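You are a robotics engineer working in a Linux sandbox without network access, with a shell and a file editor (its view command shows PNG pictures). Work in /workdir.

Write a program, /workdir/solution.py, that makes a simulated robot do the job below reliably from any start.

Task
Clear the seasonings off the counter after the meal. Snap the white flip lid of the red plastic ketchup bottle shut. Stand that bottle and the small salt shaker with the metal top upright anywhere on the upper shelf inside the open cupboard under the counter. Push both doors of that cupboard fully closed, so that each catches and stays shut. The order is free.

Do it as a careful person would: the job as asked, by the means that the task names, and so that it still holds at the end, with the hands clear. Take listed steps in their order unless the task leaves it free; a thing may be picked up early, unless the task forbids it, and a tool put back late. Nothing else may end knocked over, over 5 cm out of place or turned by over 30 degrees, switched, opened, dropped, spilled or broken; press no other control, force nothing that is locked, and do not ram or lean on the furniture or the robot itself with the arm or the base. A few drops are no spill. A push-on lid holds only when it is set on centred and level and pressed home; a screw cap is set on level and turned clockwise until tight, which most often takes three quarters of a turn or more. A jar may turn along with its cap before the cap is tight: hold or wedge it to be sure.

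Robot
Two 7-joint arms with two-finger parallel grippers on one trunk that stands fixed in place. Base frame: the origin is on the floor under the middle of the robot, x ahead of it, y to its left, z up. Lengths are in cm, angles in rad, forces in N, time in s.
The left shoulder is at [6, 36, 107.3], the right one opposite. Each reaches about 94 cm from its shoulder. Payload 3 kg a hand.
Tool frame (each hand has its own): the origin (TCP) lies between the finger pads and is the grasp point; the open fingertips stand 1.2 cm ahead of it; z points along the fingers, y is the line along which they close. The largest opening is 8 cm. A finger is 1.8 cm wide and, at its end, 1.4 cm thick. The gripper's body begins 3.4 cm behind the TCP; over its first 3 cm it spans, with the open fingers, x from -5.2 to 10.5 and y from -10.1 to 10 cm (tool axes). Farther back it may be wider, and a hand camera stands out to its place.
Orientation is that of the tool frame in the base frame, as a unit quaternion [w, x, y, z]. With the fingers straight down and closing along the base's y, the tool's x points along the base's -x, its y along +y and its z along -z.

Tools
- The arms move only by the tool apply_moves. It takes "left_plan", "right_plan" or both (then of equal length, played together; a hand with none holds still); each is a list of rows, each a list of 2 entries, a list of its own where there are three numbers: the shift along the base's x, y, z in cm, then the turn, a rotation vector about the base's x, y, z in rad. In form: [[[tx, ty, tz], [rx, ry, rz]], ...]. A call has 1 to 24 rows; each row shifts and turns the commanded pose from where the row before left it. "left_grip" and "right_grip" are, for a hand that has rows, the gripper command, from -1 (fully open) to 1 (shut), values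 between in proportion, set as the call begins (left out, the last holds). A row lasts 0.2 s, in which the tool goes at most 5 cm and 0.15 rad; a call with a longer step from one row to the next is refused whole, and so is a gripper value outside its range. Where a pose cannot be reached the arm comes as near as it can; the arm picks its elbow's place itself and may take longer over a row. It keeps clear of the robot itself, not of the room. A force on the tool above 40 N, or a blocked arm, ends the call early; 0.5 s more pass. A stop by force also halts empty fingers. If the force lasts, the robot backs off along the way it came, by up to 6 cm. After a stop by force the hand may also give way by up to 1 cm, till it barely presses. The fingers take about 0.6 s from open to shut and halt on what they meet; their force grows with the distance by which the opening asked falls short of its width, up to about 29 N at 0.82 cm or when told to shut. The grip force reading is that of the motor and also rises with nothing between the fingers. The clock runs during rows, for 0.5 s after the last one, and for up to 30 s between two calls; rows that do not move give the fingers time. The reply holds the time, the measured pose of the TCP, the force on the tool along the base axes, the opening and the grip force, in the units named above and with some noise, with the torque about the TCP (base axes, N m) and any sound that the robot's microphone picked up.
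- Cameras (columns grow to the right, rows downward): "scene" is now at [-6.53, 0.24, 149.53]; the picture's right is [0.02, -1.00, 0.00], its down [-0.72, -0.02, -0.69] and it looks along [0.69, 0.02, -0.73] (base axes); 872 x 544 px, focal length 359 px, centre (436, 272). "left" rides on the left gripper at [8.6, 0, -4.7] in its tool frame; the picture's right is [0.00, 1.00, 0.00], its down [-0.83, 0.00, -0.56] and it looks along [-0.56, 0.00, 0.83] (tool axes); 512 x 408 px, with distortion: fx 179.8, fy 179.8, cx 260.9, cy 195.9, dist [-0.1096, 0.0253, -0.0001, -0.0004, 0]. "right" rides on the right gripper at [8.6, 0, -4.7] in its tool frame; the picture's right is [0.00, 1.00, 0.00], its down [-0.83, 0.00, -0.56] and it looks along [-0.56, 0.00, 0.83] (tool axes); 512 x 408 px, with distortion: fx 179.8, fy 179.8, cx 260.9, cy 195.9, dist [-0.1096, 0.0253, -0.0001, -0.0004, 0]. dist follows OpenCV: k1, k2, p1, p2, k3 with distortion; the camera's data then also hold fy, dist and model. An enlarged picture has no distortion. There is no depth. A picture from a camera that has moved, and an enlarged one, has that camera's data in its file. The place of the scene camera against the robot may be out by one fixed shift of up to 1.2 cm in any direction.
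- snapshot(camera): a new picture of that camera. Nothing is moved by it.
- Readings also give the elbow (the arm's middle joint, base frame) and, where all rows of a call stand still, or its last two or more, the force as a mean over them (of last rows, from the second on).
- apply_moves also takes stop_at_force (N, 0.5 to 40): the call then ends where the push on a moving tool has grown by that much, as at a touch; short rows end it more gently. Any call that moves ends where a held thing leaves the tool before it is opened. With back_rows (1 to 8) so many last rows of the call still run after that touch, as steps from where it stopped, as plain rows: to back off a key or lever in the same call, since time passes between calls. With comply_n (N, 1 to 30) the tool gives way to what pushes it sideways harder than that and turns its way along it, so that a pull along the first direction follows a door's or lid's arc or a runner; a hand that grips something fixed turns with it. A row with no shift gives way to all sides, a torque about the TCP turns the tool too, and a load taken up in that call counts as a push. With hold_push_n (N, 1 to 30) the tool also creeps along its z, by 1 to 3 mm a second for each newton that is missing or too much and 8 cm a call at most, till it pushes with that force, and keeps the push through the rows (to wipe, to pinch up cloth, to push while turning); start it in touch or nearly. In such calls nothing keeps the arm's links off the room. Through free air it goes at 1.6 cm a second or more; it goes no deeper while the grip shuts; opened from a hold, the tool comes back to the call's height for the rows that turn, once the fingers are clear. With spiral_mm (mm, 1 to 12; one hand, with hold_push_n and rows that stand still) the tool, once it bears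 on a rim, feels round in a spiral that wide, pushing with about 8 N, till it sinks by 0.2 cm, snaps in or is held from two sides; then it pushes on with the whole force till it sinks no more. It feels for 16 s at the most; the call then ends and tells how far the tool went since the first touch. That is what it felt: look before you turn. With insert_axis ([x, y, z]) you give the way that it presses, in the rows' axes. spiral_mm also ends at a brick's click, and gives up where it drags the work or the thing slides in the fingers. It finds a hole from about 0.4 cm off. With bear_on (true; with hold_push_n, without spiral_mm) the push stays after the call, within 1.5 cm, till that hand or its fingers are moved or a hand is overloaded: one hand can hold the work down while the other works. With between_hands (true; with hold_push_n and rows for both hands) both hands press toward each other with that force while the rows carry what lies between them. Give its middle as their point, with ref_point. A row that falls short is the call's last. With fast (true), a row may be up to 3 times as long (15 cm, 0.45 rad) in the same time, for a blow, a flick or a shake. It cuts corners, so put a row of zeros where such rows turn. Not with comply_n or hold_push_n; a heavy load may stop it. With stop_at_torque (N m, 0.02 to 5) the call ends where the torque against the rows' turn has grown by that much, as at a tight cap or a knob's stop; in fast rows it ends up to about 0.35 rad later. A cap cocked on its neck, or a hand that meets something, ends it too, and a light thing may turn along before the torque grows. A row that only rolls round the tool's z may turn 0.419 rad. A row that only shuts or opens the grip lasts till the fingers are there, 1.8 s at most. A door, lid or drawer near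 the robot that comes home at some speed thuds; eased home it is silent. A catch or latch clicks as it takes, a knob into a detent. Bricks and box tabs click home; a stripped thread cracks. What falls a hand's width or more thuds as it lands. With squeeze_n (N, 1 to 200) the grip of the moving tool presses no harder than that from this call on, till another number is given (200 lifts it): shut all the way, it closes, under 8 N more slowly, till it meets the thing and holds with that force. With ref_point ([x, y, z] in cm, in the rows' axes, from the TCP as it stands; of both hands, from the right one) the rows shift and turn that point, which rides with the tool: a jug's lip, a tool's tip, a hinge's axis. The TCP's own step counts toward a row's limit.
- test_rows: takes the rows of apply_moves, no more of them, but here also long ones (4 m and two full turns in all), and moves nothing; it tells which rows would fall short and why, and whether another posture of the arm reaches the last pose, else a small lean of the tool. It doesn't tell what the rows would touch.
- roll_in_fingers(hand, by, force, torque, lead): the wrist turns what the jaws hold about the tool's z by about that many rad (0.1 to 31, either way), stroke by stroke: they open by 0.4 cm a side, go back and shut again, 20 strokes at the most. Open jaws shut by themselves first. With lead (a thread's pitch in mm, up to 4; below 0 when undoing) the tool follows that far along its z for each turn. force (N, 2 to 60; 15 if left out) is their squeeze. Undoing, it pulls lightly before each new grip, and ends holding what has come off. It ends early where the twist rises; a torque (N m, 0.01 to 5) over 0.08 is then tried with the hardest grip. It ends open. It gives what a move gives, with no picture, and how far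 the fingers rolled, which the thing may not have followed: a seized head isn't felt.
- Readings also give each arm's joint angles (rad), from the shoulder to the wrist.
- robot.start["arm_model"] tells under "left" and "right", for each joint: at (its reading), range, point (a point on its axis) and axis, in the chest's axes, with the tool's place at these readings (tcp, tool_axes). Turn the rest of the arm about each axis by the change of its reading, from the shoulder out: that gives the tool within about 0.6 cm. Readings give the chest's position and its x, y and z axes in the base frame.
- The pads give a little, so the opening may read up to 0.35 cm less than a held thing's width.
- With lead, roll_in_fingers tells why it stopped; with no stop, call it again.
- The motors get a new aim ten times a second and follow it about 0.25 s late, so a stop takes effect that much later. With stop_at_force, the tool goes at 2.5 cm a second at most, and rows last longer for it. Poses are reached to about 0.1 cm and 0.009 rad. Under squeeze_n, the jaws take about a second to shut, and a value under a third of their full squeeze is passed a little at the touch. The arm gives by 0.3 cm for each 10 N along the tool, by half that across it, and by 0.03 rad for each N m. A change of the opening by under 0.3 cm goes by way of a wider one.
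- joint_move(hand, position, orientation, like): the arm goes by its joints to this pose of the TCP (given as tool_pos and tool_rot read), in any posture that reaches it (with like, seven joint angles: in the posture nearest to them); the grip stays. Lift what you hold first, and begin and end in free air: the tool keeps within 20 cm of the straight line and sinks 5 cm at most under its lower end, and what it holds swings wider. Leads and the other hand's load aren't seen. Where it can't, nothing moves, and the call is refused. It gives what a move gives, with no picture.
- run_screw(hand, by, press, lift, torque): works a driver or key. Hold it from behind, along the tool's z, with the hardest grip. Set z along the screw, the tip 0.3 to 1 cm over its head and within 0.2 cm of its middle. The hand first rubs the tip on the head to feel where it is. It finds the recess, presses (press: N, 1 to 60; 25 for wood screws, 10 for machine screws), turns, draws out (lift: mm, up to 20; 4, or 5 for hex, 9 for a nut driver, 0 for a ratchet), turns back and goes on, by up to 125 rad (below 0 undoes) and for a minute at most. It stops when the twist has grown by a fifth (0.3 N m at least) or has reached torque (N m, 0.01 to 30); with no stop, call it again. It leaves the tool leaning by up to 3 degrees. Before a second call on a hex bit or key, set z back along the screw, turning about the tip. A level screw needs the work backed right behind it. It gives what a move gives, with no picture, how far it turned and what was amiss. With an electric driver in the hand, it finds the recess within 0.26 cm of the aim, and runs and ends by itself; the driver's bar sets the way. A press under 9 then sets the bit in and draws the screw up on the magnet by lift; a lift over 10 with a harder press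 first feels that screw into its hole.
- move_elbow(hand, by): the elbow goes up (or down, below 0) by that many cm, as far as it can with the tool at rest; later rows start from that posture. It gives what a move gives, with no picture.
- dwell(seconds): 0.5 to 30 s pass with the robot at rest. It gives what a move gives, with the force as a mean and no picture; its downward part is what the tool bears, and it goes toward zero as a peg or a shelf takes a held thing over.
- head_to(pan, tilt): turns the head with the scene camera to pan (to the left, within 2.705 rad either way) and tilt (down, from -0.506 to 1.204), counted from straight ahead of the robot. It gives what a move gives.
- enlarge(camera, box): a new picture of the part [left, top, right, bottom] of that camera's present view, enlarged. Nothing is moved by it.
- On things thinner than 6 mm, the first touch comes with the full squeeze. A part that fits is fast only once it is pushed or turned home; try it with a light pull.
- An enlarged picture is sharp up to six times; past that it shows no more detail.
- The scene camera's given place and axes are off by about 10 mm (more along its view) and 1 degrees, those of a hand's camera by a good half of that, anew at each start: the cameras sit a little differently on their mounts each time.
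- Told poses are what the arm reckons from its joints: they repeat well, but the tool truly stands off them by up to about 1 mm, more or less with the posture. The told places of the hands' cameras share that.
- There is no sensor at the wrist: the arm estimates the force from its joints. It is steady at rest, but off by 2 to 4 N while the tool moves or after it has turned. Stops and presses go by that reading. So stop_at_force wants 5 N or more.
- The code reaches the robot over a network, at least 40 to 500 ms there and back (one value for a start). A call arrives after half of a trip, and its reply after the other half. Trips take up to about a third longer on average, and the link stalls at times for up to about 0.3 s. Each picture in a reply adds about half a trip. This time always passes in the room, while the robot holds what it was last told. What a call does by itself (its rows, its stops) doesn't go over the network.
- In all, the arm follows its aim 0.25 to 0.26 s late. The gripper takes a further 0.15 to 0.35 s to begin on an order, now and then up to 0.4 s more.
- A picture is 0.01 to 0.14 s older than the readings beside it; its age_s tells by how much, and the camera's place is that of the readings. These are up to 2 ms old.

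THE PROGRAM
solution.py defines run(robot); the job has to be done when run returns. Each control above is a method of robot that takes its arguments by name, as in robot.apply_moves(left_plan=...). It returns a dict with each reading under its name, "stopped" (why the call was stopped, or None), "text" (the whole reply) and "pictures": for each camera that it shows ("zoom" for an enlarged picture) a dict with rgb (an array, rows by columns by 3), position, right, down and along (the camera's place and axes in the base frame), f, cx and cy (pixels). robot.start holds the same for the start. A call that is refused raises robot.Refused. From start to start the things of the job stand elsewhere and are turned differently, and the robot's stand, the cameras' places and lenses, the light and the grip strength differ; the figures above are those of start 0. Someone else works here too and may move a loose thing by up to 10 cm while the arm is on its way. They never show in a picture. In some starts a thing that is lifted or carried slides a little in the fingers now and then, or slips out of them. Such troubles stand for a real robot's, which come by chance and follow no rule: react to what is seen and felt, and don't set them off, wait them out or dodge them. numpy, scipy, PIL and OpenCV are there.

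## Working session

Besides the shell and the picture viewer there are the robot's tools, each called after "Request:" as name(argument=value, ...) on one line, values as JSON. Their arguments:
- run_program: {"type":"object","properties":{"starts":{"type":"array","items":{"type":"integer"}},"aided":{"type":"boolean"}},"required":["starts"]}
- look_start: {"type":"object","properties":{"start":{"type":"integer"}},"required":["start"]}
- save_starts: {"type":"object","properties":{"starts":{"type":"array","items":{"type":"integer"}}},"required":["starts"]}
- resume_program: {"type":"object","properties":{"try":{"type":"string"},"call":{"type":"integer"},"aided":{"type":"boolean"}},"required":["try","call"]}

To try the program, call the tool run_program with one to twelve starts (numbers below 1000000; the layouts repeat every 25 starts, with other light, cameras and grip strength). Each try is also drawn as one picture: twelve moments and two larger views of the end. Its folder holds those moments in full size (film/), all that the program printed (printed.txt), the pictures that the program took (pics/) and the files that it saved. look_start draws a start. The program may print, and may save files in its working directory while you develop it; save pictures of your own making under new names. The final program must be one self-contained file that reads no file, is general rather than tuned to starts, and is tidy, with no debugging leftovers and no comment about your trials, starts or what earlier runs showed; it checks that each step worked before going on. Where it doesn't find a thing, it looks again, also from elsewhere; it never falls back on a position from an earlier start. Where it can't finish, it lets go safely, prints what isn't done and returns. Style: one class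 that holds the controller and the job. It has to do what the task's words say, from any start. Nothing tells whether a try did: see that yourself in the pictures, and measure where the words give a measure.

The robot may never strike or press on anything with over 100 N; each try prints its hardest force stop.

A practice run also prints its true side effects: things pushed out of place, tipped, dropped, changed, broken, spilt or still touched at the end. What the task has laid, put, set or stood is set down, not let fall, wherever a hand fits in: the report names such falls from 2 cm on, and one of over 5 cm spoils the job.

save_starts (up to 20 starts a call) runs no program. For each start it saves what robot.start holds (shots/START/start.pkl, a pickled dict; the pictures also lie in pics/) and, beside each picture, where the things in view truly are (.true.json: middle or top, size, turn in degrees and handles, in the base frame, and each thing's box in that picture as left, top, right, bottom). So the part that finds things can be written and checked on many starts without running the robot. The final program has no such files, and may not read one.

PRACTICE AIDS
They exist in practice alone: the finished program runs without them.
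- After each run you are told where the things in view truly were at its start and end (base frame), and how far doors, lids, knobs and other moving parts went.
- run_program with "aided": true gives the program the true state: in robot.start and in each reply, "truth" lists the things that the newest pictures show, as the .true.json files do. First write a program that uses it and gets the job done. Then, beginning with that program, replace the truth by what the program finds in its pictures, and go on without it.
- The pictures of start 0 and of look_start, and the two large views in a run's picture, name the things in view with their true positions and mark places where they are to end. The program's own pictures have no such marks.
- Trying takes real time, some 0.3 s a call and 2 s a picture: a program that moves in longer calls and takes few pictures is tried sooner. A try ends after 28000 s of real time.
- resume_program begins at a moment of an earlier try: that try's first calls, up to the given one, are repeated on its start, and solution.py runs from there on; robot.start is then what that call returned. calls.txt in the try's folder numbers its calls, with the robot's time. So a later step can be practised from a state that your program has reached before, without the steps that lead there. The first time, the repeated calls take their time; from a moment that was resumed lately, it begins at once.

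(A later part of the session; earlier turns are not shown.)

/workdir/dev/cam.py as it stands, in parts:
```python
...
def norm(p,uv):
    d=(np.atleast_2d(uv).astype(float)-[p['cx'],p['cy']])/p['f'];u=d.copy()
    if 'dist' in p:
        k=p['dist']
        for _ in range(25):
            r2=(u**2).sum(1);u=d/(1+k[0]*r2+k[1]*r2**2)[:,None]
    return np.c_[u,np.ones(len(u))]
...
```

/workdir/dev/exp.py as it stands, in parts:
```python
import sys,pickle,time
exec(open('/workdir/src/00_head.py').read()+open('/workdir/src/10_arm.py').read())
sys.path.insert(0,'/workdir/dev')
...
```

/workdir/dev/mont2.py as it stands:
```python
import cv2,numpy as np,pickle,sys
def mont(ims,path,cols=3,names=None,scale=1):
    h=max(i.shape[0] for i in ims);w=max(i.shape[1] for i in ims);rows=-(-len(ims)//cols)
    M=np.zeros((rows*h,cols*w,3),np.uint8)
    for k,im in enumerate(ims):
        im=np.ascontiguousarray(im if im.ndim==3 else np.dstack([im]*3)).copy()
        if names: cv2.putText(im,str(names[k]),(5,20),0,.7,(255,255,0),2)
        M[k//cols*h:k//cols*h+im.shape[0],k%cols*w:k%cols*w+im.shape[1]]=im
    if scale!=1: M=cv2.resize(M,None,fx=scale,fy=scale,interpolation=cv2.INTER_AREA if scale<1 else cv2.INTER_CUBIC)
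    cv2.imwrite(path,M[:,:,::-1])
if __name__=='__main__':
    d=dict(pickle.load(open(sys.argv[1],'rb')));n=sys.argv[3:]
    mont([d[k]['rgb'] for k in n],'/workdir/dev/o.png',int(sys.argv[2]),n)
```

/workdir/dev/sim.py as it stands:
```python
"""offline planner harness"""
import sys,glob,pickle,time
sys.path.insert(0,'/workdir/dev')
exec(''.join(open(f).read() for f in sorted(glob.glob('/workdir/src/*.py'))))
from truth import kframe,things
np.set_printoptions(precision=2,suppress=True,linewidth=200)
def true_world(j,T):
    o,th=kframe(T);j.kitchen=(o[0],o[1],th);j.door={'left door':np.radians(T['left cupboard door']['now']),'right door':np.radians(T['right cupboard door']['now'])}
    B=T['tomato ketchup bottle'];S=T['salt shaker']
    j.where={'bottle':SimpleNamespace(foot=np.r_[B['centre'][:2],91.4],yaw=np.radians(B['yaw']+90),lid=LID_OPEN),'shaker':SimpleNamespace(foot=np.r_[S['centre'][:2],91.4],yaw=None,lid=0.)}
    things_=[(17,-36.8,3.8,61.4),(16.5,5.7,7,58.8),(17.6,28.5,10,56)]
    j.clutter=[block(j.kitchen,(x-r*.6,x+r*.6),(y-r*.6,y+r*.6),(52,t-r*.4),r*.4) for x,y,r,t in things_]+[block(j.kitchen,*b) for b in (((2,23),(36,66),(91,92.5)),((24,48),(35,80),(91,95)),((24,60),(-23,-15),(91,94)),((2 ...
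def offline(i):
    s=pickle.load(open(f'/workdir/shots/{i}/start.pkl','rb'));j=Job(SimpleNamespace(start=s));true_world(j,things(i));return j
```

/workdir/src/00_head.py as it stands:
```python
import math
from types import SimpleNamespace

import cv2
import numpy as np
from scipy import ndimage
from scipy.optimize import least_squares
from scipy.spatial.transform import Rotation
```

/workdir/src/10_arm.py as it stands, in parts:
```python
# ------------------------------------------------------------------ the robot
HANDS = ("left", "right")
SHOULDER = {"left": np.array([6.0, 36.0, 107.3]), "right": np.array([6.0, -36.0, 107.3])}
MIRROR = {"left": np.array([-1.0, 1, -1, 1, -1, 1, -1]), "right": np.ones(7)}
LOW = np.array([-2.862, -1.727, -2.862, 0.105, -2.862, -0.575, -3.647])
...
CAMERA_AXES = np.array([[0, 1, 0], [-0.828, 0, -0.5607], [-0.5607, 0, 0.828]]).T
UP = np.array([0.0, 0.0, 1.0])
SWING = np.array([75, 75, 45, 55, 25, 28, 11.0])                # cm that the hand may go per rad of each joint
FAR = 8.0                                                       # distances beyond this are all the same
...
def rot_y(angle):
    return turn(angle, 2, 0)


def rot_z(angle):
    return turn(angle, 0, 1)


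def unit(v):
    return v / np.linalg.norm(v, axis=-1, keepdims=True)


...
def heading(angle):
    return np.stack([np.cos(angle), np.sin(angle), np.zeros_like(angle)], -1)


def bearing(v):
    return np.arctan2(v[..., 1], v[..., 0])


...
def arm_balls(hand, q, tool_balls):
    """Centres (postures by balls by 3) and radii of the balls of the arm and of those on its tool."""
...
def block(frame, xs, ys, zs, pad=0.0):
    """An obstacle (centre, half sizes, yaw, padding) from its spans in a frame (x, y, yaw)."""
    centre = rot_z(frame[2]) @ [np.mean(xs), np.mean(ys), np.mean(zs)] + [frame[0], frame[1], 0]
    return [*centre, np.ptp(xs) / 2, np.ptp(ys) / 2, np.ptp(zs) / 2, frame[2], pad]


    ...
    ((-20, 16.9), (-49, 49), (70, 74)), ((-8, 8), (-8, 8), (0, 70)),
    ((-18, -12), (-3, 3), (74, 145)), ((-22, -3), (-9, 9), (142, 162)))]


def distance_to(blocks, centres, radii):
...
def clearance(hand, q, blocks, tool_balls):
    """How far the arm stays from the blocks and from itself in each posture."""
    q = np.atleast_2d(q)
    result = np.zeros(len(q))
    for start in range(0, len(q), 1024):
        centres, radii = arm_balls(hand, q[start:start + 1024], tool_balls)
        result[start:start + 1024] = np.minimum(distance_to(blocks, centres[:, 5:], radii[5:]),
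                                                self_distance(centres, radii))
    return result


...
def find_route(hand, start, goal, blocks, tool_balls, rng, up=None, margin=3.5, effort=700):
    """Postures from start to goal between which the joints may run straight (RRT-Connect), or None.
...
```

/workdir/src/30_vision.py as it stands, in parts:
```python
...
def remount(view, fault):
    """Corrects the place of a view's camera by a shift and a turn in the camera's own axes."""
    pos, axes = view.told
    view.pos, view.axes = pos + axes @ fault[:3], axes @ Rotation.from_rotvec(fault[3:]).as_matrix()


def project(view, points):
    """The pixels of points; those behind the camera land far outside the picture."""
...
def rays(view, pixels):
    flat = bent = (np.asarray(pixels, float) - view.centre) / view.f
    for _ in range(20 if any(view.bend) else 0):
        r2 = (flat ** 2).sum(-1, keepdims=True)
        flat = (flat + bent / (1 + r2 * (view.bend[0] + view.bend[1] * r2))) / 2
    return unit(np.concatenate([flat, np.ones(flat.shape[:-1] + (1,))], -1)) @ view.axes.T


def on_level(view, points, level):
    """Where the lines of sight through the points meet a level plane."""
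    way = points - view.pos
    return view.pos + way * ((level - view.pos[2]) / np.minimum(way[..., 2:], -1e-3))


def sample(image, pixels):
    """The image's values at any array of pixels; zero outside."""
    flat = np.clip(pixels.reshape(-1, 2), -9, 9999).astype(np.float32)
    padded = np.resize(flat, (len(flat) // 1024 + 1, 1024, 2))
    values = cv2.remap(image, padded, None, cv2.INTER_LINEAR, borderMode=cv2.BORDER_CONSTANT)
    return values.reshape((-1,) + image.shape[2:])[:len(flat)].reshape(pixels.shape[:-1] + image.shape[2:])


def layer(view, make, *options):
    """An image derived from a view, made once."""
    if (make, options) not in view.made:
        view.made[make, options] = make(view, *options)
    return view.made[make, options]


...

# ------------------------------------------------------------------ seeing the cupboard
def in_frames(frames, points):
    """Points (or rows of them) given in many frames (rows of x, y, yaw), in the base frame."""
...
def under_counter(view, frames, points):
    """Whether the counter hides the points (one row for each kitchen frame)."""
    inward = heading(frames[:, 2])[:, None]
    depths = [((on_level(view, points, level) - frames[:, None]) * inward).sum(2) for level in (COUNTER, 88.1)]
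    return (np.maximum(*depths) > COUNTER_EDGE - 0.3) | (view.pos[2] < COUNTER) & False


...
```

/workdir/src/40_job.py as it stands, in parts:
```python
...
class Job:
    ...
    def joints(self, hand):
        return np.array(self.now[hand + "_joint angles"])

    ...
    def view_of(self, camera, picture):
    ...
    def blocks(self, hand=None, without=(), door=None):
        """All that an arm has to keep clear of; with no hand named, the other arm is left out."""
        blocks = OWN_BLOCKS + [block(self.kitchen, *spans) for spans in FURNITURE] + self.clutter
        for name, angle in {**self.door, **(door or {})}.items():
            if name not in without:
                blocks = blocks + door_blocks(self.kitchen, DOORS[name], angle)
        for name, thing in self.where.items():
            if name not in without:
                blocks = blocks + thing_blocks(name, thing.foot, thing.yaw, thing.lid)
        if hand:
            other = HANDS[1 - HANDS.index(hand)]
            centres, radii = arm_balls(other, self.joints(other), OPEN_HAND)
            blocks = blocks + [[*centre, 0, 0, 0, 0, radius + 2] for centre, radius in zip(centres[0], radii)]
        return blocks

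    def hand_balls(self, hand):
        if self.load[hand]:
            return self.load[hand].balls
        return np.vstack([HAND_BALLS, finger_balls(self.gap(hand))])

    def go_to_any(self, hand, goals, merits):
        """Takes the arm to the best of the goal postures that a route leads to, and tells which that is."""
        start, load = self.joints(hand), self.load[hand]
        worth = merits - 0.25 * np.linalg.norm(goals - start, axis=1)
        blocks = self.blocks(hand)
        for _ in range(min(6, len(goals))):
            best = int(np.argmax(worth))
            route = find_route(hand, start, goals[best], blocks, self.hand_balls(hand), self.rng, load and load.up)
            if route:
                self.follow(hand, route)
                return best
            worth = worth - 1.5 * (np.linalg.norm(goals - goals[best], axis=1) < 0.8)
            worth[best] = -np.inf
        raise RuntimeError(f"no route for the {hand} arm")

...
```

```bash
cd /workdir; python - <<'EOF'
p='src/10_arm.py';s=open(p).read()
s=s.replace('''HANDS = ("left", "right")
''','''HANDS = ("left", "right")
OTHER = {"left": "right", "right": "left"}
''')
s=s.replace('''    ((-18, -12), (-3, 3), (74, 145)), ((-22, -3), (-9, 9), (142, 162)))]
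''','''    ((-18, -12), (-3, 3), (74, 145)), ((-22, -3), (-9, 9), (142, 162)))]
ARM_BASE = {hand: block((*SHOULDER[hand][:2], 0), (-2, 0), (0, 0), (74, 112), 13.5) for hand in HANDS}
''')
s=s.replace('''    """How far the arm stays from the blocks and from itself in each posture."""
    q = np.atleast_2d(q)
''','''    """How far the arm stays from the blocks, from itself and from the other arm's base in each posture."""
    q, blocks = np.atleast_2d(q), [*blocks, ARM_BASE[OTHER[hand]]]
''')
open(p,'w').write(s)
p='src/40_job.py';s=open(p).read()
s=s.replace("HANDS[1 - HANDS.index(hand)]","OTHER[hand]")
s=s.replace('''            other = OTHER[hand]
            centres, radii = arm_balls(other, self.joints(other), OPEN_HAND)
            blocks = blocks + [[*centre, 0, 0, 0, 0, radius + 2] for centre, radius in zip(centres[0], radii)]''','''            centres, radii = arm_balls(OTHER[hand], self.joints(OTHER[hand]), OPEN_HAND)
            blocks = blocks + [[*centre, 0, 0, 0, 0, radius + 3] for centre, radius in zip(centres[0], radii)]''')
s=s.replace('''        worth = merits - 0.25 * np.linalg.norm(goals - start, axis=1)
        blocks = self.blocks(hand)
        for _ in range(min(6, len(goals))):
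            best = int(np.argmax(worth))
            route = find_route(hand, start, goals[best], blocks, self.hand_balls(hand), self.rng, load and load.up)
''','''        blocks, balls = self.blocks(hand), self.hand_balls(hand)
        worth = np.where(clearance(hand, goals, blocks, balls) > 0, merits, -np.inf)
        worth -= 0.25 * np.linalg.norm(goals - start, axis=1)
        for _ in range(min(6, np.isfinite(worth).sum())):
            best = int(np.argmax(worth))
            route = find_route(hand, start, goals[best], blocks, balls, self.rng, load and load.up)
''')
open(p,'w').write(s)
p='src/30_vision.py';s=open(p).read()
s=s.replace("    return (np.maximum(*depths) > COUNTER_EDGE - 0.3) | (view.pos[2] < COUNTER) & False\n","    return (np.maximum(*depths) > COUNTER_EDGE - 0.3) & (view.pos[2] > COUNTER)\n")
s=s.replace('''# ------------------------------------------------------------------ seeing the cupboard
''','''def lattice(frame, xs, ys, level):
    """Points in rows and columns on a level plane, given in a frame."""
    return placed(frame, np.stack([*np.meshgrid(xs, ys, indexing="ij"), np.full((len(xs), len(ys)), level)], -1))


def calibrate(views, kitchen):
    """How each camera sits off its told place, from where its views show the same grain on the counter."""
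    half, slack = 20, 25
    spots = lattice(kitchen, np.arange(-7, 36, 0.1), np.arange(-21, 22, 0.1), COUNTER)
    grains, shown, pairs = [], [], []
    for view in views:
        pixels = project(view, spots)
        flat = sample(layer(view, tones, 0.5)[..., 0], pixels)
        grains.append(np.clip(cv2.GaussianBlur(flat, (0, 0), 1) - cv2.GaussianBlur(flat, (0, 0), 4), -0.04, 0.04))
        shown.append(cv2.erode(sample(view.clear, pixels), np.ones((2 * half, 2 * half))) > 0.9)
    middles = range(half + slack, len(spots) - half - slack, 30)
    for (i, j), u, v in itertools.product(itertools.combinations(range(len(views)), 2), middles, middles):
        if shown[i][u, v] and shown[j][u, v]:
            patch, area = (grains[n][u - r:u + r + 1, v - r:v + r + 1] for n, r in ((i, half), (j, half + slack)))
            match = cv2.matchTemplate(area, patch, cv2.TM_CCOEFF_NORMED)
            _, best, _, (b, a) = cv2.minMaxLoc(match)
            if best > max(0.4, 1.4 * cv2.circle(match, (b, a), 5, 0, -1).max()):
                pairs.append((i, j, *project(views[i], spots[u, v]), *project(views[j], spots[u + a - slack, v + b - slack])))
    if len(pairs) < 20:
        return {}
    pairs, cameras = np.array(pairs), sorted({view.camera for view in views})
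    which, pixels = pairs[:, :2].astype(int), pairs[:, 2:].reshape(-1, 2, 2)

    def misses(faults):
        points = np.zeros((len(pairs), 2, 3))
        for n, view in enumerate(views):
            remount(view, faults.reshape(-1, 6)[cameras.index(view.camera)])
            points[which == n] = on_level(view, view.pos + rays(view, pixels[which == n]), COUNTER)
        return np.r_[np.diff(points[..., :2], axis=1).ravel() / 0.1, faults / usual]

    usual = np.tile([1, 1, 1, 0.02, 0.02, 0.02], len(cameras))
    faults = 0 * usual
    for loss in ("soft_l1", "cauchy"):
        faults = least_squares(misses, faults, loss=loss, x_scale=usual).x
    return dict(zip(cameras, faults.reshape(-1, 6)))


# ------------------------------------------------------------------ seeing the cupboard
''')
open(p,'w').write(s)
p='src/00_head.py';s=open(p).read()
s=s.replace("import math\n","import itertools\nimport math\n");open(p,'w').write(s)
EOF
cat > dev/data.py <<'EOF'
exec(open('/workdir/dev/sim.py').read())
import os
from mont2 import mont
def load(s,cal=True):
    d=pickle.load(open(sorted(glob.glob(f'/workdir/runs/*_start{s}/data.pkl'))[-1],'rb'));j=offline(d['layout']);j.rough=d['rough'];V=[]
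    f=f'/workdir/dev/cal/{s}.pkl'
    if cal and os.path.exists(f): j.mount=pickle.load(open(f,'rb'))
    for tag,c,p,st in d['views']:
        j.now=st;v=j.view_of(c,p);v.tag=tag;v.truth={t['name']:t for t in st.get('truth') or []};v.state=st;V.append(v)
    return j,V
def tagged(V,*t): return [v for v in V if v.tag in t]
ALL=sorted({int(f.split('start')[-1].split('/')[0]) for f in glob.glob('/workdir/runs/*/data.pkl')})
EOF
mkdir -p dev/cal; cat > dev/c1.py <<'EOF'
exec(open('/workdir/dev/data.py').read())
np.set_printoptions(precision=3)
for s in map(int,sys.argv[1:]) if sys.argv[1:] else ALL:
    j,V=load(s,False);S=tagged(V,'speckle');t=time.time();m=calibrate(S,j.rough[:3]);t=time.time()-t
    pickle.dump(m,open(f'/workdir/dev/cal/{s}.pkl','wb'))
    for v in S: remount(v,np.zeros(6))
    one={h:calibrate([v for v in S if v.camera==h],j.rough[:3]).get(h,np.zeros(6)) for h in HANDS}
    print(s,'%.1fs'%t,*[f'{m[h]} d {np.abs(m[h]-one[h])[:3].max():.2f} {np.abs(m[h]-one[h])[3:].max():.3f}' for h in HANDS])
EOF
python dev/c1.py
```

```text
100 0.4s [ 0.197  0.373  2.705  0.001 -0.002  0.014] d 1.52 0.005 [-0.007 -0.335  1.559 -0.009  0.007 -0.001] d 0.75 0.003
101 0.4s [-0.895 -0.558 -0.884 -0.009  0.003 -0.   ] d 0.49 0.006 [-0.279  0.35   1.267  0.003  0.001  0.004] d 0.03 0.005
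104 0.4s [-0.305  0.157 -0.432 -0.008  0.003 -0.009] d 1.06 0.006 [-0.108 -0.469  0.778  0.001  0.007 -0.014] d 0.24 0.003
108 0.3s [ 0.617 -0.478  1.633  0.009  0.012 -0.003] d 0.17 0.003 [-0.206 -0.151  1.052 -0.002 -0.006  0.002] d 0.08 0.001
109 0.4s [-0.65   0.14  -0.265 -0.004 -0.003 -0.002] d 0.21 0.002 [ 0.044 -0.182 -0.38  -0.01  -0.005 -0.001] d 0.20 0.003
110 0.3s [ 0.035 -0.76  -0.002 -0.001  0.006 -0.002] d 0.24 0.002 [-0.512  0.589 -0.011 -0.01  -0.     0.013] d 0.45 0.003
111 0.4s [ 0.479 -0.126 -0.472  0.008  0.008 -0.005] d 0.37 0.003 [ 0.446 -0.305  0.334 -0.003 -0.004 -0.008] d 0.51 0.002
112 0.4s [-0.337 -0.099  0.554  0.009  0.004  0.01 ] d 0.18 0.006 [ 0.252 -1.178  0.833  0.009 -0.003 -0.01 ] d 0.06 0.009
113 0.4s [-0.121 -0.137  0.435 -0.003  0.004  0.007] d 0.10 0.001 [ 0.067  0.208  2.139 -0.006 -0.004 -0.001] d 0.10 0.005
114 0.5s [ 0.316  0.107 -0.939 -0.013  0.004 -0.006] d 0.42 0.003 [ 0.126  0.172  0.398 -0.004  0.005  0.014] d 0.04 0.007
115 0.5s [ 0.015 -0.154  1.785  0.001  0.002 -0.008] d 1.81 0.004 [ 0.415 -0.788  1.094 -0.01   0.01   0.01 ] d 0.42 0.001
116 0.5s [ 0.585 -0.313  1.479 -0.003 -0.001  0.   ] d 0.90 0.009 [ 0.012 -0.142  1.421 -0.001 -0.003 -0.003] d 2.21 0.003
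117 0.4s [-0.312  0.407 -0.188  0.004 -0.007  0.003] d 0.35 0.006 [-0.158 -0.886  1.101 -0.003  0.006 -0.002] d 0.64 0.009
118 0.4s [ 0.025 -0.013 -1.564 -0.005  0.016  0.005] d 1.10 0.004 [ 0.623 -0.403 -0.905  0.002 -0.006  0.002] d 0.86 0.006
119 0.4s [ 0.091  0.357 -0.748 -0.005  0.005 -0.006] d 0.98 0.007 [-0.718 -0.111 -0.2    0.014 -0.011  0.001] d 1.19 0.008
120 0.4s [-0.174  0.302  1.614 -0.004  0.003  0.002] d 1.31 0.002 [-0.036 -0.713  0.644  0.011 -0.004  0.005] d 0.43 0.001
```

```bash
cd /workdir; python - <<'EOF'
p='src/30_vision.py';s=open(p).read()
s=s.replace("np.arange(-7, 36, 0.1), np.arange(-21, 22, 0.1), COUNTER)","np.arange(-7, 45, 0.1), np.arange(-40, 40, 0.1), COUNTER)")
s=s.replace('''    middles = range(half + slack, len(spots) - half - slack, 30)
    for (i, j), u, v in itertools.product(itertools.combinations(range(len(views)), 2), middles, middles):
        if shown[i][u, v] and shown[j][u, v]:''','''    middles = (range(half + slack, size - half - slack, 40) for size in spots.shape[:2])
    for (i, j), u, v in itertools.product(itertools.combinations(range(len(views)), 2), *middles):
        if shown[i][u, v] and shown[j][u, v] and np.linalg.norm(views[i].pos - views[j].pos) > 3:''')
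s=s.replace("    usual = np.tile([1, 1, 1, 0.02, 0.02, 0.02], len(cameras))","    global NP;NP=len(pairs),np.median(np.abs(misses.__call__(np.zeros(6*len(cameras))))) if 0 else 0\n    usual = np.tile([0.4, 0.4, 0.4, 0.01, 0.01, 0.01], len(cameras))")
open(p,'w').write(s)
EOF
cat > dev/c1.py <<'EOF'
exec(open('/workdir/dev/data.py').read())
np.set_printoptions(precision=2)
for s in map(int,sys.argv[1:]) if sys.argv[1:] else ALL:
    j,V=load(s,False);M=[]
    for tags in (('speckle','bottle','shaker','confirm bottle','confirm shaker','counter'),('speckle','bottle','shaker'),('counter',),('speckle','counter')):
        S=[v for v in tagged(V,*tags) if v.pos[2]>95]
        for v in S: remount(v,np.zeros(6))
        t=time.time();m=calibrate(S,j.rough[:3]);t=time.time()-t;M.append((m,NP[0],t))
    pickle.dump(M[0][0],open(f'/workdir/dev/cal/{s}.pkl','wb'));r=M[0][0]
    print(s,*[r[h]*[1,1,1,57,57,57] for h in HANDS],*[f"| {n} {t:.0f}s "+' '.join(f"{np.abs(m[h]-r[h])[:2].max():.2f} {(m[h]-r[h])[2]:.2f}" for h in m) for m,n,t in M[1:]],flush=True)
EOF
export OMP_NUM_THREADS=1 OPENBLAS_NUM_THREADS=1; (python dev/c1.py 100 101 104 108 109 110 111 112 > /tmp/a &  python dev/c1.py 113 114 115 116 117 118 119 120 > /tmp/b; wait; cat /tmp/a /tmp/b)
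```

```text
100 [ 0.24  0.37  2.55 -0.06 -0.08  0.61] [ 0.05 -0.24  1.42 -0.46  0.42 -0.2 ] | 1601 1s 0.11 -0.04 0.11 0.00 | 1144 1s 0.03 -0.21 0.09 -0.33 | 2882 2s 0.02 -0.01 0.02 -0.05
101 [-0.61 -0.06 -1.07 -0.08 -0.09 -0.01] [-0.05  0.59  1.39  0.38 -0.19  0.27] | 1805 1s 0.05 -0.11 0.07 0.11 | 912 1s 0.13 0.53 0.26 0.05 | 2782 2s 0.14 0.30 0.18 -0.12
104 [-0.3   0.21 -0.01 -0.31  0.16 -0.27] [-0.1  -0.45  1.03  0.09  0.39 -0.56] | 2339 1s 0.05 -0.11 0.07 -0.20 | 872 1s 0.24 -0.40 0.12 -0.19 | 3321 2s 0.03 -0.26 0.09 -0.10
108 [ 0.58 -0.47  1.7   0.53  0.81 -0.23] [-0.21 -0.1   1.13 -0.09 -0.32  0.14] | 1587 1s 0.04 -0.14 0.05 -0.19 | 1171 1s 0.10 -0.12 0.06 -0.11 | 3291 2s 0.04 -0.13 0.04 -0.14
109 [-0.51  0.3   0.11 -0.03 -0.29 -0.1 ] [ 0.18 -0.13 -0.18 -0.48 -0.39 -0.06] | 2675 1s 0.12 -0.24 0.09 -0.18 | 1076 1s 0.06 -0.17 0.13 -0.20 | 3089 2s 0.03 -0.24 0.08 -0.16
110 [ 0.03 -0.68 -0.13 -0.02  0.38 -0.21] [-0.48  0.73 -0.16 -0.5  -0.01  0.69] | 1843 1s 0.14 0.17 0.12 0.15 | 1197 1s 0.13 0.18 0.10 0.16 | 3164 2s 0.07 0.21 0.05 0.17
111 [ 0.51  0.22 -0.36  0.79  0.37 -0.13] [ 0.58 -0.19  0.2  -0.14 -0.32 -0.41] | 1868 1s 0.16 -0.09 0.15 -0.04 | 1023 1s 0.25 -0.06 0.14 -0.05 | 3285 2s 0.11 -0.14 0.10 -0.05
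112 [-0.26  0.39  0.25  0.88  0.16  0.7 ] [ 0.36 -1.02  0.39  0.57 -0.27 -0.55] | 1686 1s 0.22 0.38 0.15 0.36 | 736 1s 0.28 0.26 0.15 0.20 | 2401 2s 0.34 0.39 0.08 0.43
113 [-0.12 -0.13  0.26 -0.21  0.27  0.27] [ 0.11  0.3   1.98 -0.31 -0.24 -0.12] | 1992 1s 0.07 0.18 0.11 0.17 | 1078 1s 0.05 0.32 0.12 0.21 | 3272 2s 0.05 0.24 0.03 0.24
114 [ 0.39  0.39 -1.03 -0.51  0.19 -0.47] [ 0.13  0.02  0.86 -0.42  0.33  0.9 ] | 1953 1s 0.25 -0.46 0.42 -0.49 | 570 1s 0.16 -0.01 0.49 -0.60 | 2590 5s 0.20 -0.62 0.15 -0.72
115 [ 0.02 -0.06  0.43 -0.1   0.09 -0.37] [ 0.64 -0.26 -0.12 -0.41  0.37  0.65] | 1515 1s 0.17 1.38 0.62 1.29 | 842 1s 0.05 0.12 0.50 0.01 | 3371 2s 0.05 1.03 0.26 1.01
116 [ 0.2  -0.    0.67 -0.04  0.41  0.06] [ 0.03  0.35  1.04  0.36 -0.22 -0.08] | 1723 1s 0.42 0.39 0.23 0.27 | 609 1s 0.35 0.83 0.30 0.47 | 2104 2s 0.14 0.66 0.18 0.44
117 [-0.28  0.26  0.04  0.07 -0.33 -0.07] [-0.   -0.89  1.36 -0.18  0.26 -0.35] | 2611 1s 0.09 -0.37 0.05 -0.30 | 1491 1s 0.12 -0.12 0.23 -0.23 | 4262 2s 0.23 -0.16 0.20 -0.31
118 [ 0.19 -0.17 -0.69 -0.34  0.73  0.37] [ 0.47 -0.37 -0.24  0.14 -0.22  0.22] | 1720 1s 0.13 -0.73 0.06 -0.56 | 1126 1s 0.07 -0.43 0.09 -0.31 | 3362 2s 0.16 -0.65 0.09 -0.45
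119 [ 0.2   0.46  0.06 -0.08  0.15  0.01] [-0.81 -0.43  0.84  0.5  -0.5   0.19] | 2076 1s 0.06 -1.13 0.19 -1.12 | 1028 1s 0.19 -0.99 0.14 -1.17 | 3119 2s 0.13 -0.82 0.27 -0.98
120 [-0.1   0.3   1.41 -0.28  0.09  0.36] [ 0.03 -0.48  0.3   0.76 -0.31  0.42] | 1924 1s 0.11 -0.01 0.27 0.00 | 931 1s 0.24 -0.04 0.20 -0.04 | 3215 2s 0.09 0.30 0.14 0.36
```

```bash
cd /workdir; cat > dev/c2.py <<'EOF'
exec(open('/workdir/dev/data.py').read())
ims=[];N=[]
for s in (100,101,108,109,114,119):
    j,V=load(s)
    for h in HANDS:
        W=[v for v in tagged(V,'start','counter') if v.camera==h]
        ims.append(np.max([v.rgb for v in W],0)[215:365,90:430]);N.append(f'{s} {h[0]} {j.mount[h][2]:.2f} f{W[0].f:.0f}')
mont(ims,'dev/o.png',4,N,1.3)
EOF
python dev/c2.py
```

```text
(no output)
```

View /workdir/dev/o.png

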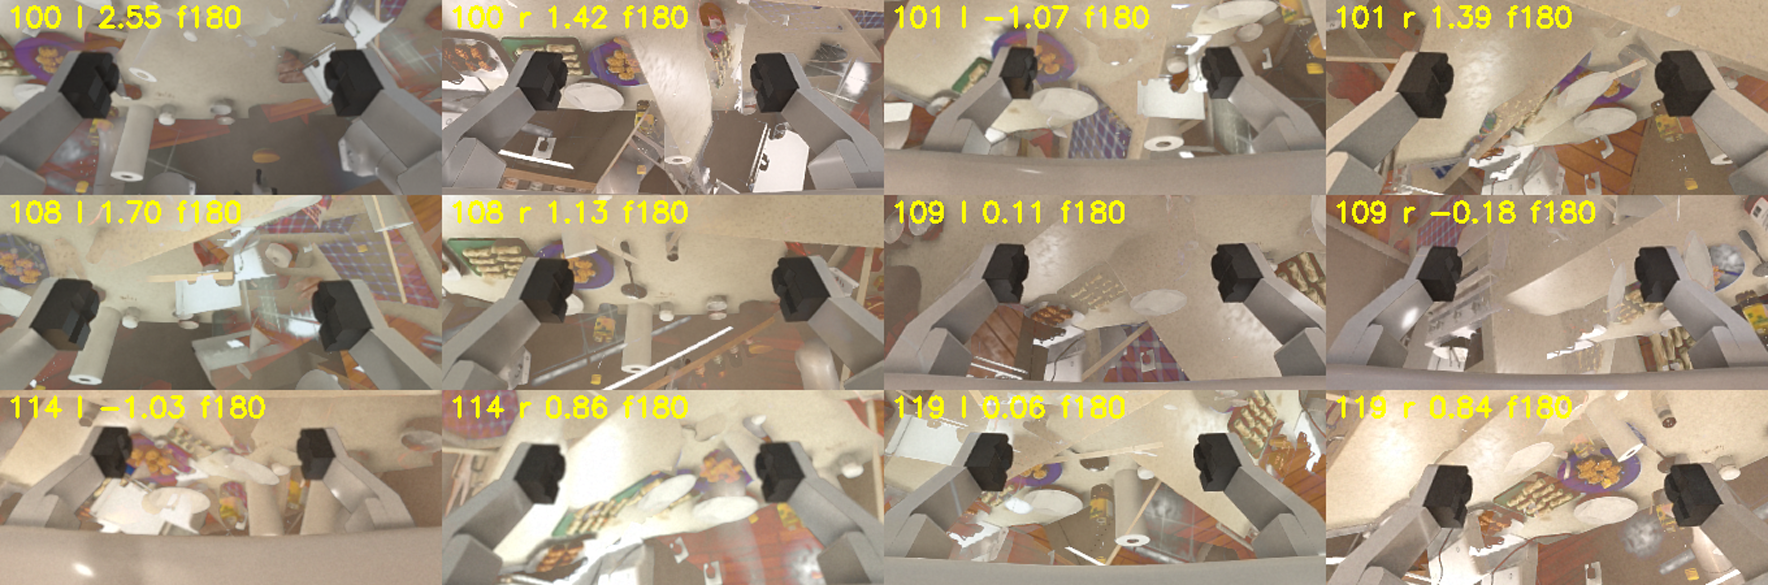

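```bash
cd /workdir; python - <<'EOF'
p='src/30_vision.py';s=open(p).read()
s=s.replace('''def calibrate(views, kitchen):''','''def find_pads(views):
    """The pixels of the open fingers' black pads, which stay dark in all these views of one hand; None if unsure."""
    brightest = cv2.GaussianBlur(np.max([view.rgb.mean(2) for view in views], 0), (0, 0), 0.7)
    found = []
    for pad in PADS:
        u, v = project(views[0], views[0].pos + views[0].axes @ pad).astype(int)
        area = brightest[v - 45:v + 46, u - 55:u + 56]
        dark = np.uint8(area < 0.6 * np.percentile(area, 3) + 0.4 * np.percentile(area, 40))
        count, _, stats, middles = cv2.connectedComponentsWithStats(cv2.morphologyEx(dark, cv2.MORPH_OPEN, np.ones((7, 7))))
        blobs = [n for n in range(1, count) if 600 < stats[n, 4] < 2600 and stats[n, 2:4].max() < 66]
        if len(blobs) != 1:
            return None
        found.append(middles[blobs[0]] + [u - 55, v - 45])
    return np.array(found)


def calibrate(views, kitchen):''')
open(p,'w').write(s)
p='src/10_arm.py';s=open(p).read()
s=s.replace("UP = np.array([0.0, 0.0, 1.0])\n","PADS = np.array([[-4.6, 4.4, 8.9], [4.6, 4.4, 8.9]])               # the open fingers' pads in the camera's axes\nUP = np.array([0.0, 0.0, 1.0])\n")
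open(p,'w').write(s)
EOF
cat > dev/c2.py <<'EOF'
exec(open('/workdir/dev/data.py').read())
O=[]
for s in ALL:
    j,V=load(s)
    for h in HANDS:
        W=[v for v in tagged(V,'start','counter') if v.camera==h];P=find_pads(W)
        if P is None: print(s,h,'none');continue
        v=W[0];r=rays(v,P)@v.axes;O.append((s,h,j.mount[h],r[:,:2]/r[:,2:]))
def pred(x,m):
    P=(np.array([[-x[0],x[1],x[2]],[x[0],x[1],x[2]]])-m[:3])@Rotation.from_rotvec(m[3:]).as_matrix();return P[:,:2]/P[:,2:]
x=least_squares(lambda x:np.concatenate([(pred(x,m)-u).ravel() for s,h,m,u in O])*100,[4.6,4.4,8.9],loss='soft_l1').x;print(x)
for s,h,m,u in O:
    t=least_squares(lambda t:(pred(x,np.r_[t,m[3:]])-u).ravel(),m[:3]);print(s,h,m[:3],t.x-m[:3],t.fun[1]*180)
EOF
python dev/c2.py
```

```text
[ 5.08  4.84 10.16]
100 left [0.24 0.37 2.55] [-0.11  0.25 -1.01] 0.2015313411173325
100 right [ 0.05 -0.24  1.42] [ 0.14  0.3  -1.11] 0.5896809302623574
101 left [-0.61 -0.06 -1.07] [-0.09  0.08 -0.13] -0.4582839617232981
101 right [-0.05  0.59  1.39] [-0.14 -0.   -0.08] -0.03406993591422269
104 left [-0.3   0.21 -0.01] [-0.07  0.06  0.21] -3.0316152005038024
104 right [-0.1  -0.45  1.03] [-0.14 -0.    0.32] -0.3340448346071567
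108 left [ 0.58 -0.47  1.7 ] [-0.01  0.13  0.3 ] -0.08416551183416887
108 right [-0.21 -0.1   1.13] [-0.1   0.14  0.07] -0.017902056607022043
109 left [-0.51  0.3   0.11] [-0.11 -0.01  0.1 ] -0.12133240570993076
109 right [ 0.18 -0.13 -0.18] [-0.07 -0.01 -0.25] -0.06436775012218399
110 left [ 0.03 -0.68 -0.13] [ 0.02 -0.15 -0.04] 0.21454428689471783
110 right [-0.48  0.73 -0.16] [-0.05  0.09 -0.41] -0.15345432328980224
111 left [ 0.51  0.22 -0.36] [-0.02 -0.21  0.01] -0.756647366837313
111 right [ 0.58 -0.19  0.2 ] [-0.06 -0.06  0.16] -0.21540006867208028
112 left [-0.26  0.39  0.25] [-0.14 -0.2   0.23] -0.8086994453050922
112 right [ 0.36 -1.02  0.39] [-0.08 -0.02  0.07] 0.7715137360828495
113 left [-0.12 -0.13  0.26] [-0.11 -0.06  0.14] -0.225865290419911
113 right [0.11 0.3  1.98] [-0.05  0.11  0.29] 0.3593264555011455
114 left [ 0.39  0.39 -1.03] [-0.02 -0.03 -0.15] -0.3746667777177115
114 right [0.13 0.02 0.86] [ 0.11  0.17 -0.19] 0.7938477253157039
115 left [ 0.02 -0.06  0.43] [-0.09  0.03 -0.02] 1.0347895382081718
115 right [ 0.64 -0.26 -0.12] [-0.08 -0.13 -0.35] -1.2059954115131766
116 left [ 0.2  -0.    0.67] [0.05 0.11 0.21] 3.1431985915026397
116 right [0.03 0.35 1.04] [-0.02 -0.19  0.11] 0.17153358141517305
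117 left [-0.28  0.26  0.04] [-0.    0.02  0.05] 0.06924941213210967
117 right [-0.   -0.89  1.36] [-0.2   0.11 -0.01] -0.11238992604846398
118 left [ 0.19 -0.17 -0.69] [-0.05 -0.02  0.02] 1.2707593106763715
118 right [ 0.47 -0.37 -0.24] [-0.16 -0.21  0.15] -0.013238833846604958
119 left [0.2  0.46 0.06] [-0.06  0.04  0.02] -0.20048504389422073
119 right [-0.81 -0.43  0.84] [-0.01 -0.1   0.03] 0.1188176747166092
120 left [-0.1   0.3   1.41] [-0.06  0.09 -0.25] -0.2111851870118986
120 right [ 0.03 -0.48  0.3 ] [-0.19 -0.07 -0.24] 0.036480087419554774
```

```bash
cd /workdir; python - <<'EOF'
p='src/30_vision.py';s=open(p).read()
a=s.index("def calibrate(views, kitchen):");b=s.index("# ------------------------------------------------------------------ seeing the cupboard")
s=s[:a]+'''def match_grain(views, kitchen):
    """Pairs of views and their pixels that show the same grain on the counter."""
    half, slack = 20, 28
    spots = lattice(kitchen, np.arange(-7, 45, 0.1), np.arange(-40, 40, 0.1), COUNTER)
    grains, shown, pairs = [], [], []
    for view in views:
        pixels = project(view, spots)
        flat = sample(layer(view, tones, 0.5)[..., 0], pixels)
        grains.append(np.clip(cv2.GaussianBlur(flat, (0, 0), 1) - cv2.GaussianBlur(flat, (0, 0), 4), -0.04, 0.04))
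        shown.append(cv2.erode(sample(view.clear, pixels), np.ones((2 * half, 2 * half))) > 0.9)
    middles = (range(half + slack, size - half - slack, 40) for size in spots.shape[:2])
    for (i, j), u, v in itertools.product(itertools.combinations(range(len(views)), 2), *middles):
        if shown[i][u, v] and shown[j][u, v] and np.linalg.norm(views[i].pos - views[j].pos) > 3:
            patch, area = (grains[n][u - r:u + r + 1, v - r:v + r + 1] for n, r in ((i, half), (j, half + slack)))
            match = cv2.matchTemplate(area, patch, cv2.TM_CCOEFF_NORMED)
            _, best, _, (b, a) = cv2.minMaxLoc(match)
            if best > max(0.4, 1.4 * cv2.circle(match, (b, a), 5, 0, -1).max()):
                pairs.append((i, j, *project(views[i], spots[u, v]),
                              *project(views[j], spots[u + a - slack, v + b - slack])))
    pairs = np.reshape(pairs, (-1, 6))
    return pairs[:, :2].astype(int), pairs[:, 2:].reshape(-1, 2, 2)


def calibrate(views, kitchen):
    """How each hand's camera sits off its told place, from the counter's grain and the pads in its views."""
    which, pixels = match_grain(views, kitchen)
    hands = sorted({view.camera for view in views})
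    wide = [[view for view in views if view.camera == hand and view.bend[0]] for hand in hands]
    pads = [find_pads(some) for some in wide]
    usual = np.tile([0.5, 0.5, 1, 0.01, 0.01, 0.01], len(hands))

    def misses(faults, tolerance):
        points, off = np.zeros((len(which), 2, 3)), []
        for n, view in enumerate(views):
            remount(view, faults.reshape(-1, 6)[hands.index(view.camera)])
            points[which == n] = on_level(view, view.pos + rays(view, pixels[which == n]), COUNTER)
        for (view, *_), found in zip(wide, pads):
            if found is not None:
                toward = PADS @ view.told[1].T + view.told[0] - view.pos
                off.append(np.cross(rays(view, found), toward).ravel() / 0.08)
        apart = np.diff(points[..., :2], axis=1).ravel()
        apart *= tolerance / np.hypot(tolerance, apart) / 0.1 * np.sqrt(60 / max(len(which), 60))
        return np.concatenate([apart, *off, faults / usual])

    faults = 0 * usual
    for tolerance in (1.0, 0.2):
        faults = least_squares(misses, faults, x_scale=usual, args=(tolerance,)).x
    return dict(zip(hands, faults.reshape(-1, 6)))


'''+s[b:]
s=s.replace("project(views[0], views[0].pos + views[0].axes @ pad)","project(views[0], views[0].pos + views[0].axes @ pad)")
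s+='''

# ------------------------------------------------------------------ seeing the things
def section(a, b, normal, power):
    """The point of a rounded section (half widths a and b) at which it faces that way, and how far out that is."""
    cos, sin = a * np.cos(normal), b * np.sin(normal)
    reach = (np.abs(cos) ** power + np.abs(sin) ** power) ** (1 / power)
    return (a * np.sign(cos) * (np.abs(cos) / reach) ** (power - 1),
            b * np.sign(sin) * (np.abs(sin) / reach) ** (power - 1), reach)


def outline(view, shape, origins, axes):
    """Points, tangents and outward directions of a shape's edges in each pose, and which of them the view faces."""
    eye = np.einsum("nji,nj->ni", axes, view.pos - origins)[:, None]
    away, toward = np.hypot(eye[..., 0], eye[..., 1]), bearing(eye)
    z, a, b, slope_a, slope_b, power, side = np.c_[np.repeat(shape.sides, 2, 0), np.tile([1, -1], len(shape.sides))].T
    normal = toward + side * np.pi / 2
    for _ in range(2):
        slope = slope_a * np.cos(normal) ** 2 + slope_b * np.sin(normal) ** 2
        cos = (section(a, b, normal, power)[2] + slope * (eye[..., 2] - z)) / away
        normal = toward + side * np.arccos(np.clip(cos, -1, 1))
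    points = np.stack([*section(a, b, normal, power)[:2], z + 0 * normal], -1)
    outward = unit(heading(normal) - slope[..., None] * UP)
    parts = [(points, unit(np.cross(outward, points - eye)), outward, np.abs(cos) < 0.9)]
    for z, a, b, power, end in shape.rims:
        normal = toward + np.linspace(-np.pi, np.pi, int(5 * (a + b)), endpoint=False)
        x, y, reach = section(a, b, normal, power)
        shown = (away * np.cos(normal - toward) > reach) | (end * (eye[..., 2] - z) > 0)
        parts.append((np.stack([x, y, z + 0 * x], -1), heading(normal + np.pi / 2), heading(normal), shown))
    points, tangents, outward, shown = (np.concatenate(part, 1) for part in zip(*parts))
    back = axes.transpose(0, 2, 1)
    return origins[:, None] + points @ back, tangents @ back, outward @ back, shown


def make_shape(profile, rims, step):
    """A shape from rows (height, half widths, squareness) of its profile and of its rims, which also tell their end."""
    profile = np.array(profile, float)
    z = np.arange(profile[0, 0] + step / 2, profile[-1, 0], step)
    below, here, above = (np.stack([np.interp(z + off, profile[:, 0], column) for column in profile.T], 1)
                          for off in (-0.05, 0, 0.05))
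    return SimpleNamespace(sides=np.c_[here[:, :3], (above - below)[:, 1:3] / 0.1, here[:, 3]], rims=rims)
'''
open(p,'w').write(s)
p='src/10_arm.py';s=open(p).read()
s=s.replace("[[-4.6, 4.4, 8.9], [4.6, 4.4, 8.9]])    ","[[-5.08, 4.84, 10.16], [5.08, 4.84, 10.16]])")
open(p,'w').write(s)
EOF
cat > dev/c1.py <<'EOF'
exec(open('/workdir/dev/data.py').read())
np.set_printoptions(precision=2)
for s in map(int,sys.argv[1:]) if sys.argv[1:] else ALL:
    j,V=load(s,False);M=[]
    for tags in (('speckle','bottle','shaker','confirm bottle','confirm shaker','counter'),('speckle','counter'),('counter',)):
        S=[v for v in tagged(V,*tags) if v.pos[2]>95 and v.state[v.camera+'_finger_gap']>7.8 and (s<104 or 1)]
        for v in S: remount(v,np.zeros(6))
        t=time.time();m=calibrate(S,j.rough[:3]);t=time.time()-t;M.append((m,t))
    pickle.dump(M[1][0],open(f'/workdir/dev/cal/{s}.pkl','wb'));r=M[0][0]
    print(s,*[r[h]*[1,1,1,57,57,57] for h in HANDS],*[f"| {t:.0f}s "+' '.join(f"{np.abs(m[h]-r[h])[:2].max():.2f} {(m[h]-r[h])[2]:.2f} {57*np.abs(m[h]-r[h])[3:].max():.2f}" for h in m) for m,t in M[1:]],flush=True)
EOF
export OMP_NUM_THREADS=1 OPENBLAS_NUM_THREADS=1; (python dev/c1.py 100 101 104 108 109 110 111 112 > /tmp/a &  python dev/c1.py 113 114 115 116 117 118 119 120 > /tmp/b; wait; cat /tmp/a /tmp/b)
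```

```text
100 [ 0.14  0.57  1.51 -0.14  0.02  0.62] [ 0.15  0.1   0.35 -0.37  0.33 -0.22] | 3s 0.01 0.01 0.04 0.02 -0.01 0.02 | 1s 0.02 0.02 0.07 0.06 -0.06 0.13
101 [-0.63 -0.02 -1.14 -0.06 -0.08 -0.  ] [-0.18  0.58  1.31  0.34 -0.05  0.33] | 3s 0.02 0.09 0.05 0.04 -0.08 0.13 | 2s 0.10 0.22 0.17 0.09 -0.11 0.21
104 [-0.36  0.18  0.14 -0.29  0.22 -0.25] [-0.22 -0.48  1.23  0.09  0.5  -0.54] | 2s 0.07 -0.01 0.06 0.03 0.03 0.03 | 1s 0.13 -0.05 0.26 0.09 0.03 0.22
108 [ 0.57 -0.36  1.81  0.68  0.83 -0.23] [-0.3  -0.03  1.14 -0.01 -0.22  0.15] | 2s 0.00 -0.01 0.03 0.03 -0.01 0.09 | 1s 0.06 -0.06 0.18 0.05 -0.04 0.14
109 [-0.62  0.31 -0.02 -0.03 -0.19 -0.08] [ 0.13 -0.08 -0.35 -0.47 -0.34 -0.05] | 2s 0.09 0.03 0.11 0.02 0.05 0.02 | 1s 0.06 0.05 0.12 0.09 0.02 0.24
110 [ 0.04 -0.72 -0.17 -0.07  0.37 -0.17] [-0.51  0.85 -0.31 -0.44  0.02  0.73] | 3s 0.09 -0.04 0.12 0.01 -0.05 0.05 | 1s 0.13 -0.04 0.24 0.03 0.03 0.09
111 [ 0.53  0.05 -0.31  0.62  0.32  0.01] [ 0.52 -0.25  0.31 -0.18 -0.28 -0.27] | 2s 0.04 -0.08 0.23 0.04 -0.00 0.15 | 1s 0.12 -0.02 0.31 0.06 -0.04 0.13
112 [-0.4   0.29  0.38  0.78  0.3   0.64] [ 0.26 -1.    0.5   0.61 -0.19 -0.51] | 2s 0.16 0.05 0.20 0.02 0.02 0.09 | 1s 0.19 0.03 0.31 0.04 -0.01 0.13
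113 [-0.19 -0.07  0.33 -0.13  0.34  0.26] [ 0.07  0.34  2.11 -0.24 -0.2  -0.13] | 2s 0.09 0.11 0.18 0.04 0.08 0.08 | 1s 0.08 0.17 0.14 0.07 0.03 0.19
114 [ 0.39  0.4  -1.05 -0.49  0.17 -0.42] [ 0.27  0.26  0.73 -0.21  0.16  0.93] | 4s 0.02 -0.11 0.29 0.06 -0.12 0.13 | 1s 0.06 0.06 0.29 0.13 -0.26 0.79
115 [-0.04 -0.05  0.38 -0.1   0.16 -0.41] [ 0.53 -0.36 -0.23 -0.52  0.48  0.7 ] | 3s 0.03 -0.00 0.08 0.11 -0.02 0.10 | 2s 0.04 -0.01 0.18 0.06 -0.14 0.29
116 [ 0.29 -0.05  0.85 -0.05  0.31  0.09] [ 0.03  0.16  1.18  0.21 -0.23 -0.02] | 2s 0.16 0.05 0.27 0.05 -0.05 0.31 | 1s 0.09 0.10 0.13 0.04 -0.09 0.20
117 [-0.26  0.28  0.02  0.08 -0.38 -0.02] [-0.17 -0.77  1.28 -0.1   0.42 -0.27] | 3s 0.04 0.04 0.03 0.05 -0.00 0.09 | 2s 0.04 0.04 0.19 0.05 -0.01 0.14
118 [ 0.17 -0.11 -0.69 -0.27  0.75  0.33] [ 0.28 -0.59 -0.14 -0.03 -0.03  0.3 ] | 4s 0.07 -0.06 0.09 0.04 -0.01 0.09 | 2s 0.11 -0.04 0.18 0.08 0.03 0.38
119 [ 0.17  0.42 -0.01 -0.11  0.16  0.1 ] [-0.81 -0.46  0.81  0.48 -0.54  0.22] | 2s 0.08 0.08 0.33 0.04 0.04 0.15 | 1s 0.09 0.07 0.29 0.07 0.00 0.14
120 [-0.15  0.39  1.18 -0.21  0.14  0.37] [-0.17 -0.44  0.15  0.78 -0.11  0.44] | 2s 0.04 0.00 0.23 0.09 0.01 0.10 | 2s 0.15 -0.04 0.33 0.19 -0.10 0.29
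```

```bash
cd /workdir; cat > dev/shapes.py <<'EOF'
BODY=make_shape([(0.3,2.45,3.95,1.5),(1,2.5,4.0,1.5),(13,2.5,4.0,1.5),(14,2.35,3.65,1.6),(15,2.05,3.1,1.7),(16,1.9,2.6,1.8),(17,1.8,2.1,1.9),(18,1.62,1.65,2)],[(0.2,2.4,3.9,1.5,-1)],0.8)
CAP=make_shape([(18.2,2,2,2),(19.5,2,2,2)],[(18.2,2,2,2,-1),(19.5,2,2,2,1)],0.65)
LID=make_shape([(0,2.05,2.05,2),(1.0,2.05,2.05,2)],[(0,2.05,2.05,2,-1),(1.0,2.05,2.05,2,1)],0.5)
SALT=make_shape([(0.3,1.85,1.85,2),(5,1.85,1.85,2)],[(0.3,1.85,1.85,2,-1),(5,1.85,1.85,2,1)],0.6)
TOP=make_shape([(7,1.7,1.7,2),(8,1.7,1.7,2),(8.4,1.35,1.35,2),(8.8,0.6,0.6,2)],[(7,1.7,1.7,2,-1)],0.2)
def lid_pose(origins,axes,angles):
    tilt=axes@rot_y(angles);return origins+axes@[2.0,0,LID_PIVOT]+tilt@[-2.0,0,-0.15],tilt
def draw(v,parts,k=2,crop=None):
    im=cv2.resize(v.rgb,None,fx=k,fy=k,interpolation=cv2.INTER_CUBIC);A=[]
    for n,(sh,o,a) in enumerate(parts):
        P,T,O,S=outline(v,sh,o,a);px=(project(v,P[S])+.5)*k-.5;A.append(px)
        for u in px: cv2.circle(im,tuple(np.round(np.clip(u,-99,9999)*8).astype(int)),9,[(0,255,0),(0,255,255),(255,255,0)][n%3],-1,cv2.LINE_AA,3)
    if crop:
        A=np.vstack(A);c=(A.max(0)+A.min(0))/2;h=np.ptp(A,axis=0).max()*.6;M=np.array([[crop/2/h,0,crop/2-c[0]*crop/2/h],[0,crop/2/h,crop/2-c[1]*crop/2/h]]);im=cv2.warpAffine(im,M,(crop,crop),flags=cv2.INTER_AREA)
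    return im
EOF
cat > dev/s1.py <<'EOF'
exec(open('/workdir/dev/data.py').read());exec(open('/workdir/dev/shapes.py').read())
ims=[]
for s in (108,):
    j,V=load(s);b,k=j.where['bottle'],j.where['shaker'];o,a=b.foot[None],rot_z(b.yaw)[None]
    for v in tagged(V,'bottle'): ims.append(draw(v,[(BODY,o,a),(CAP,o,a),(LID,*lid_pose(o,a,np.array([LID_OPEN])))],2,600))
    for v in tagged(V,'shaker'): ims.append(draw(v,[(SALT,k.foot[None],a),(TOP,k.foot[None],a)],3,600))
mont(ims,'dev/o.png',4,None,0.75)
EOF
python dev/s1.py
```

```text
(no output)
```

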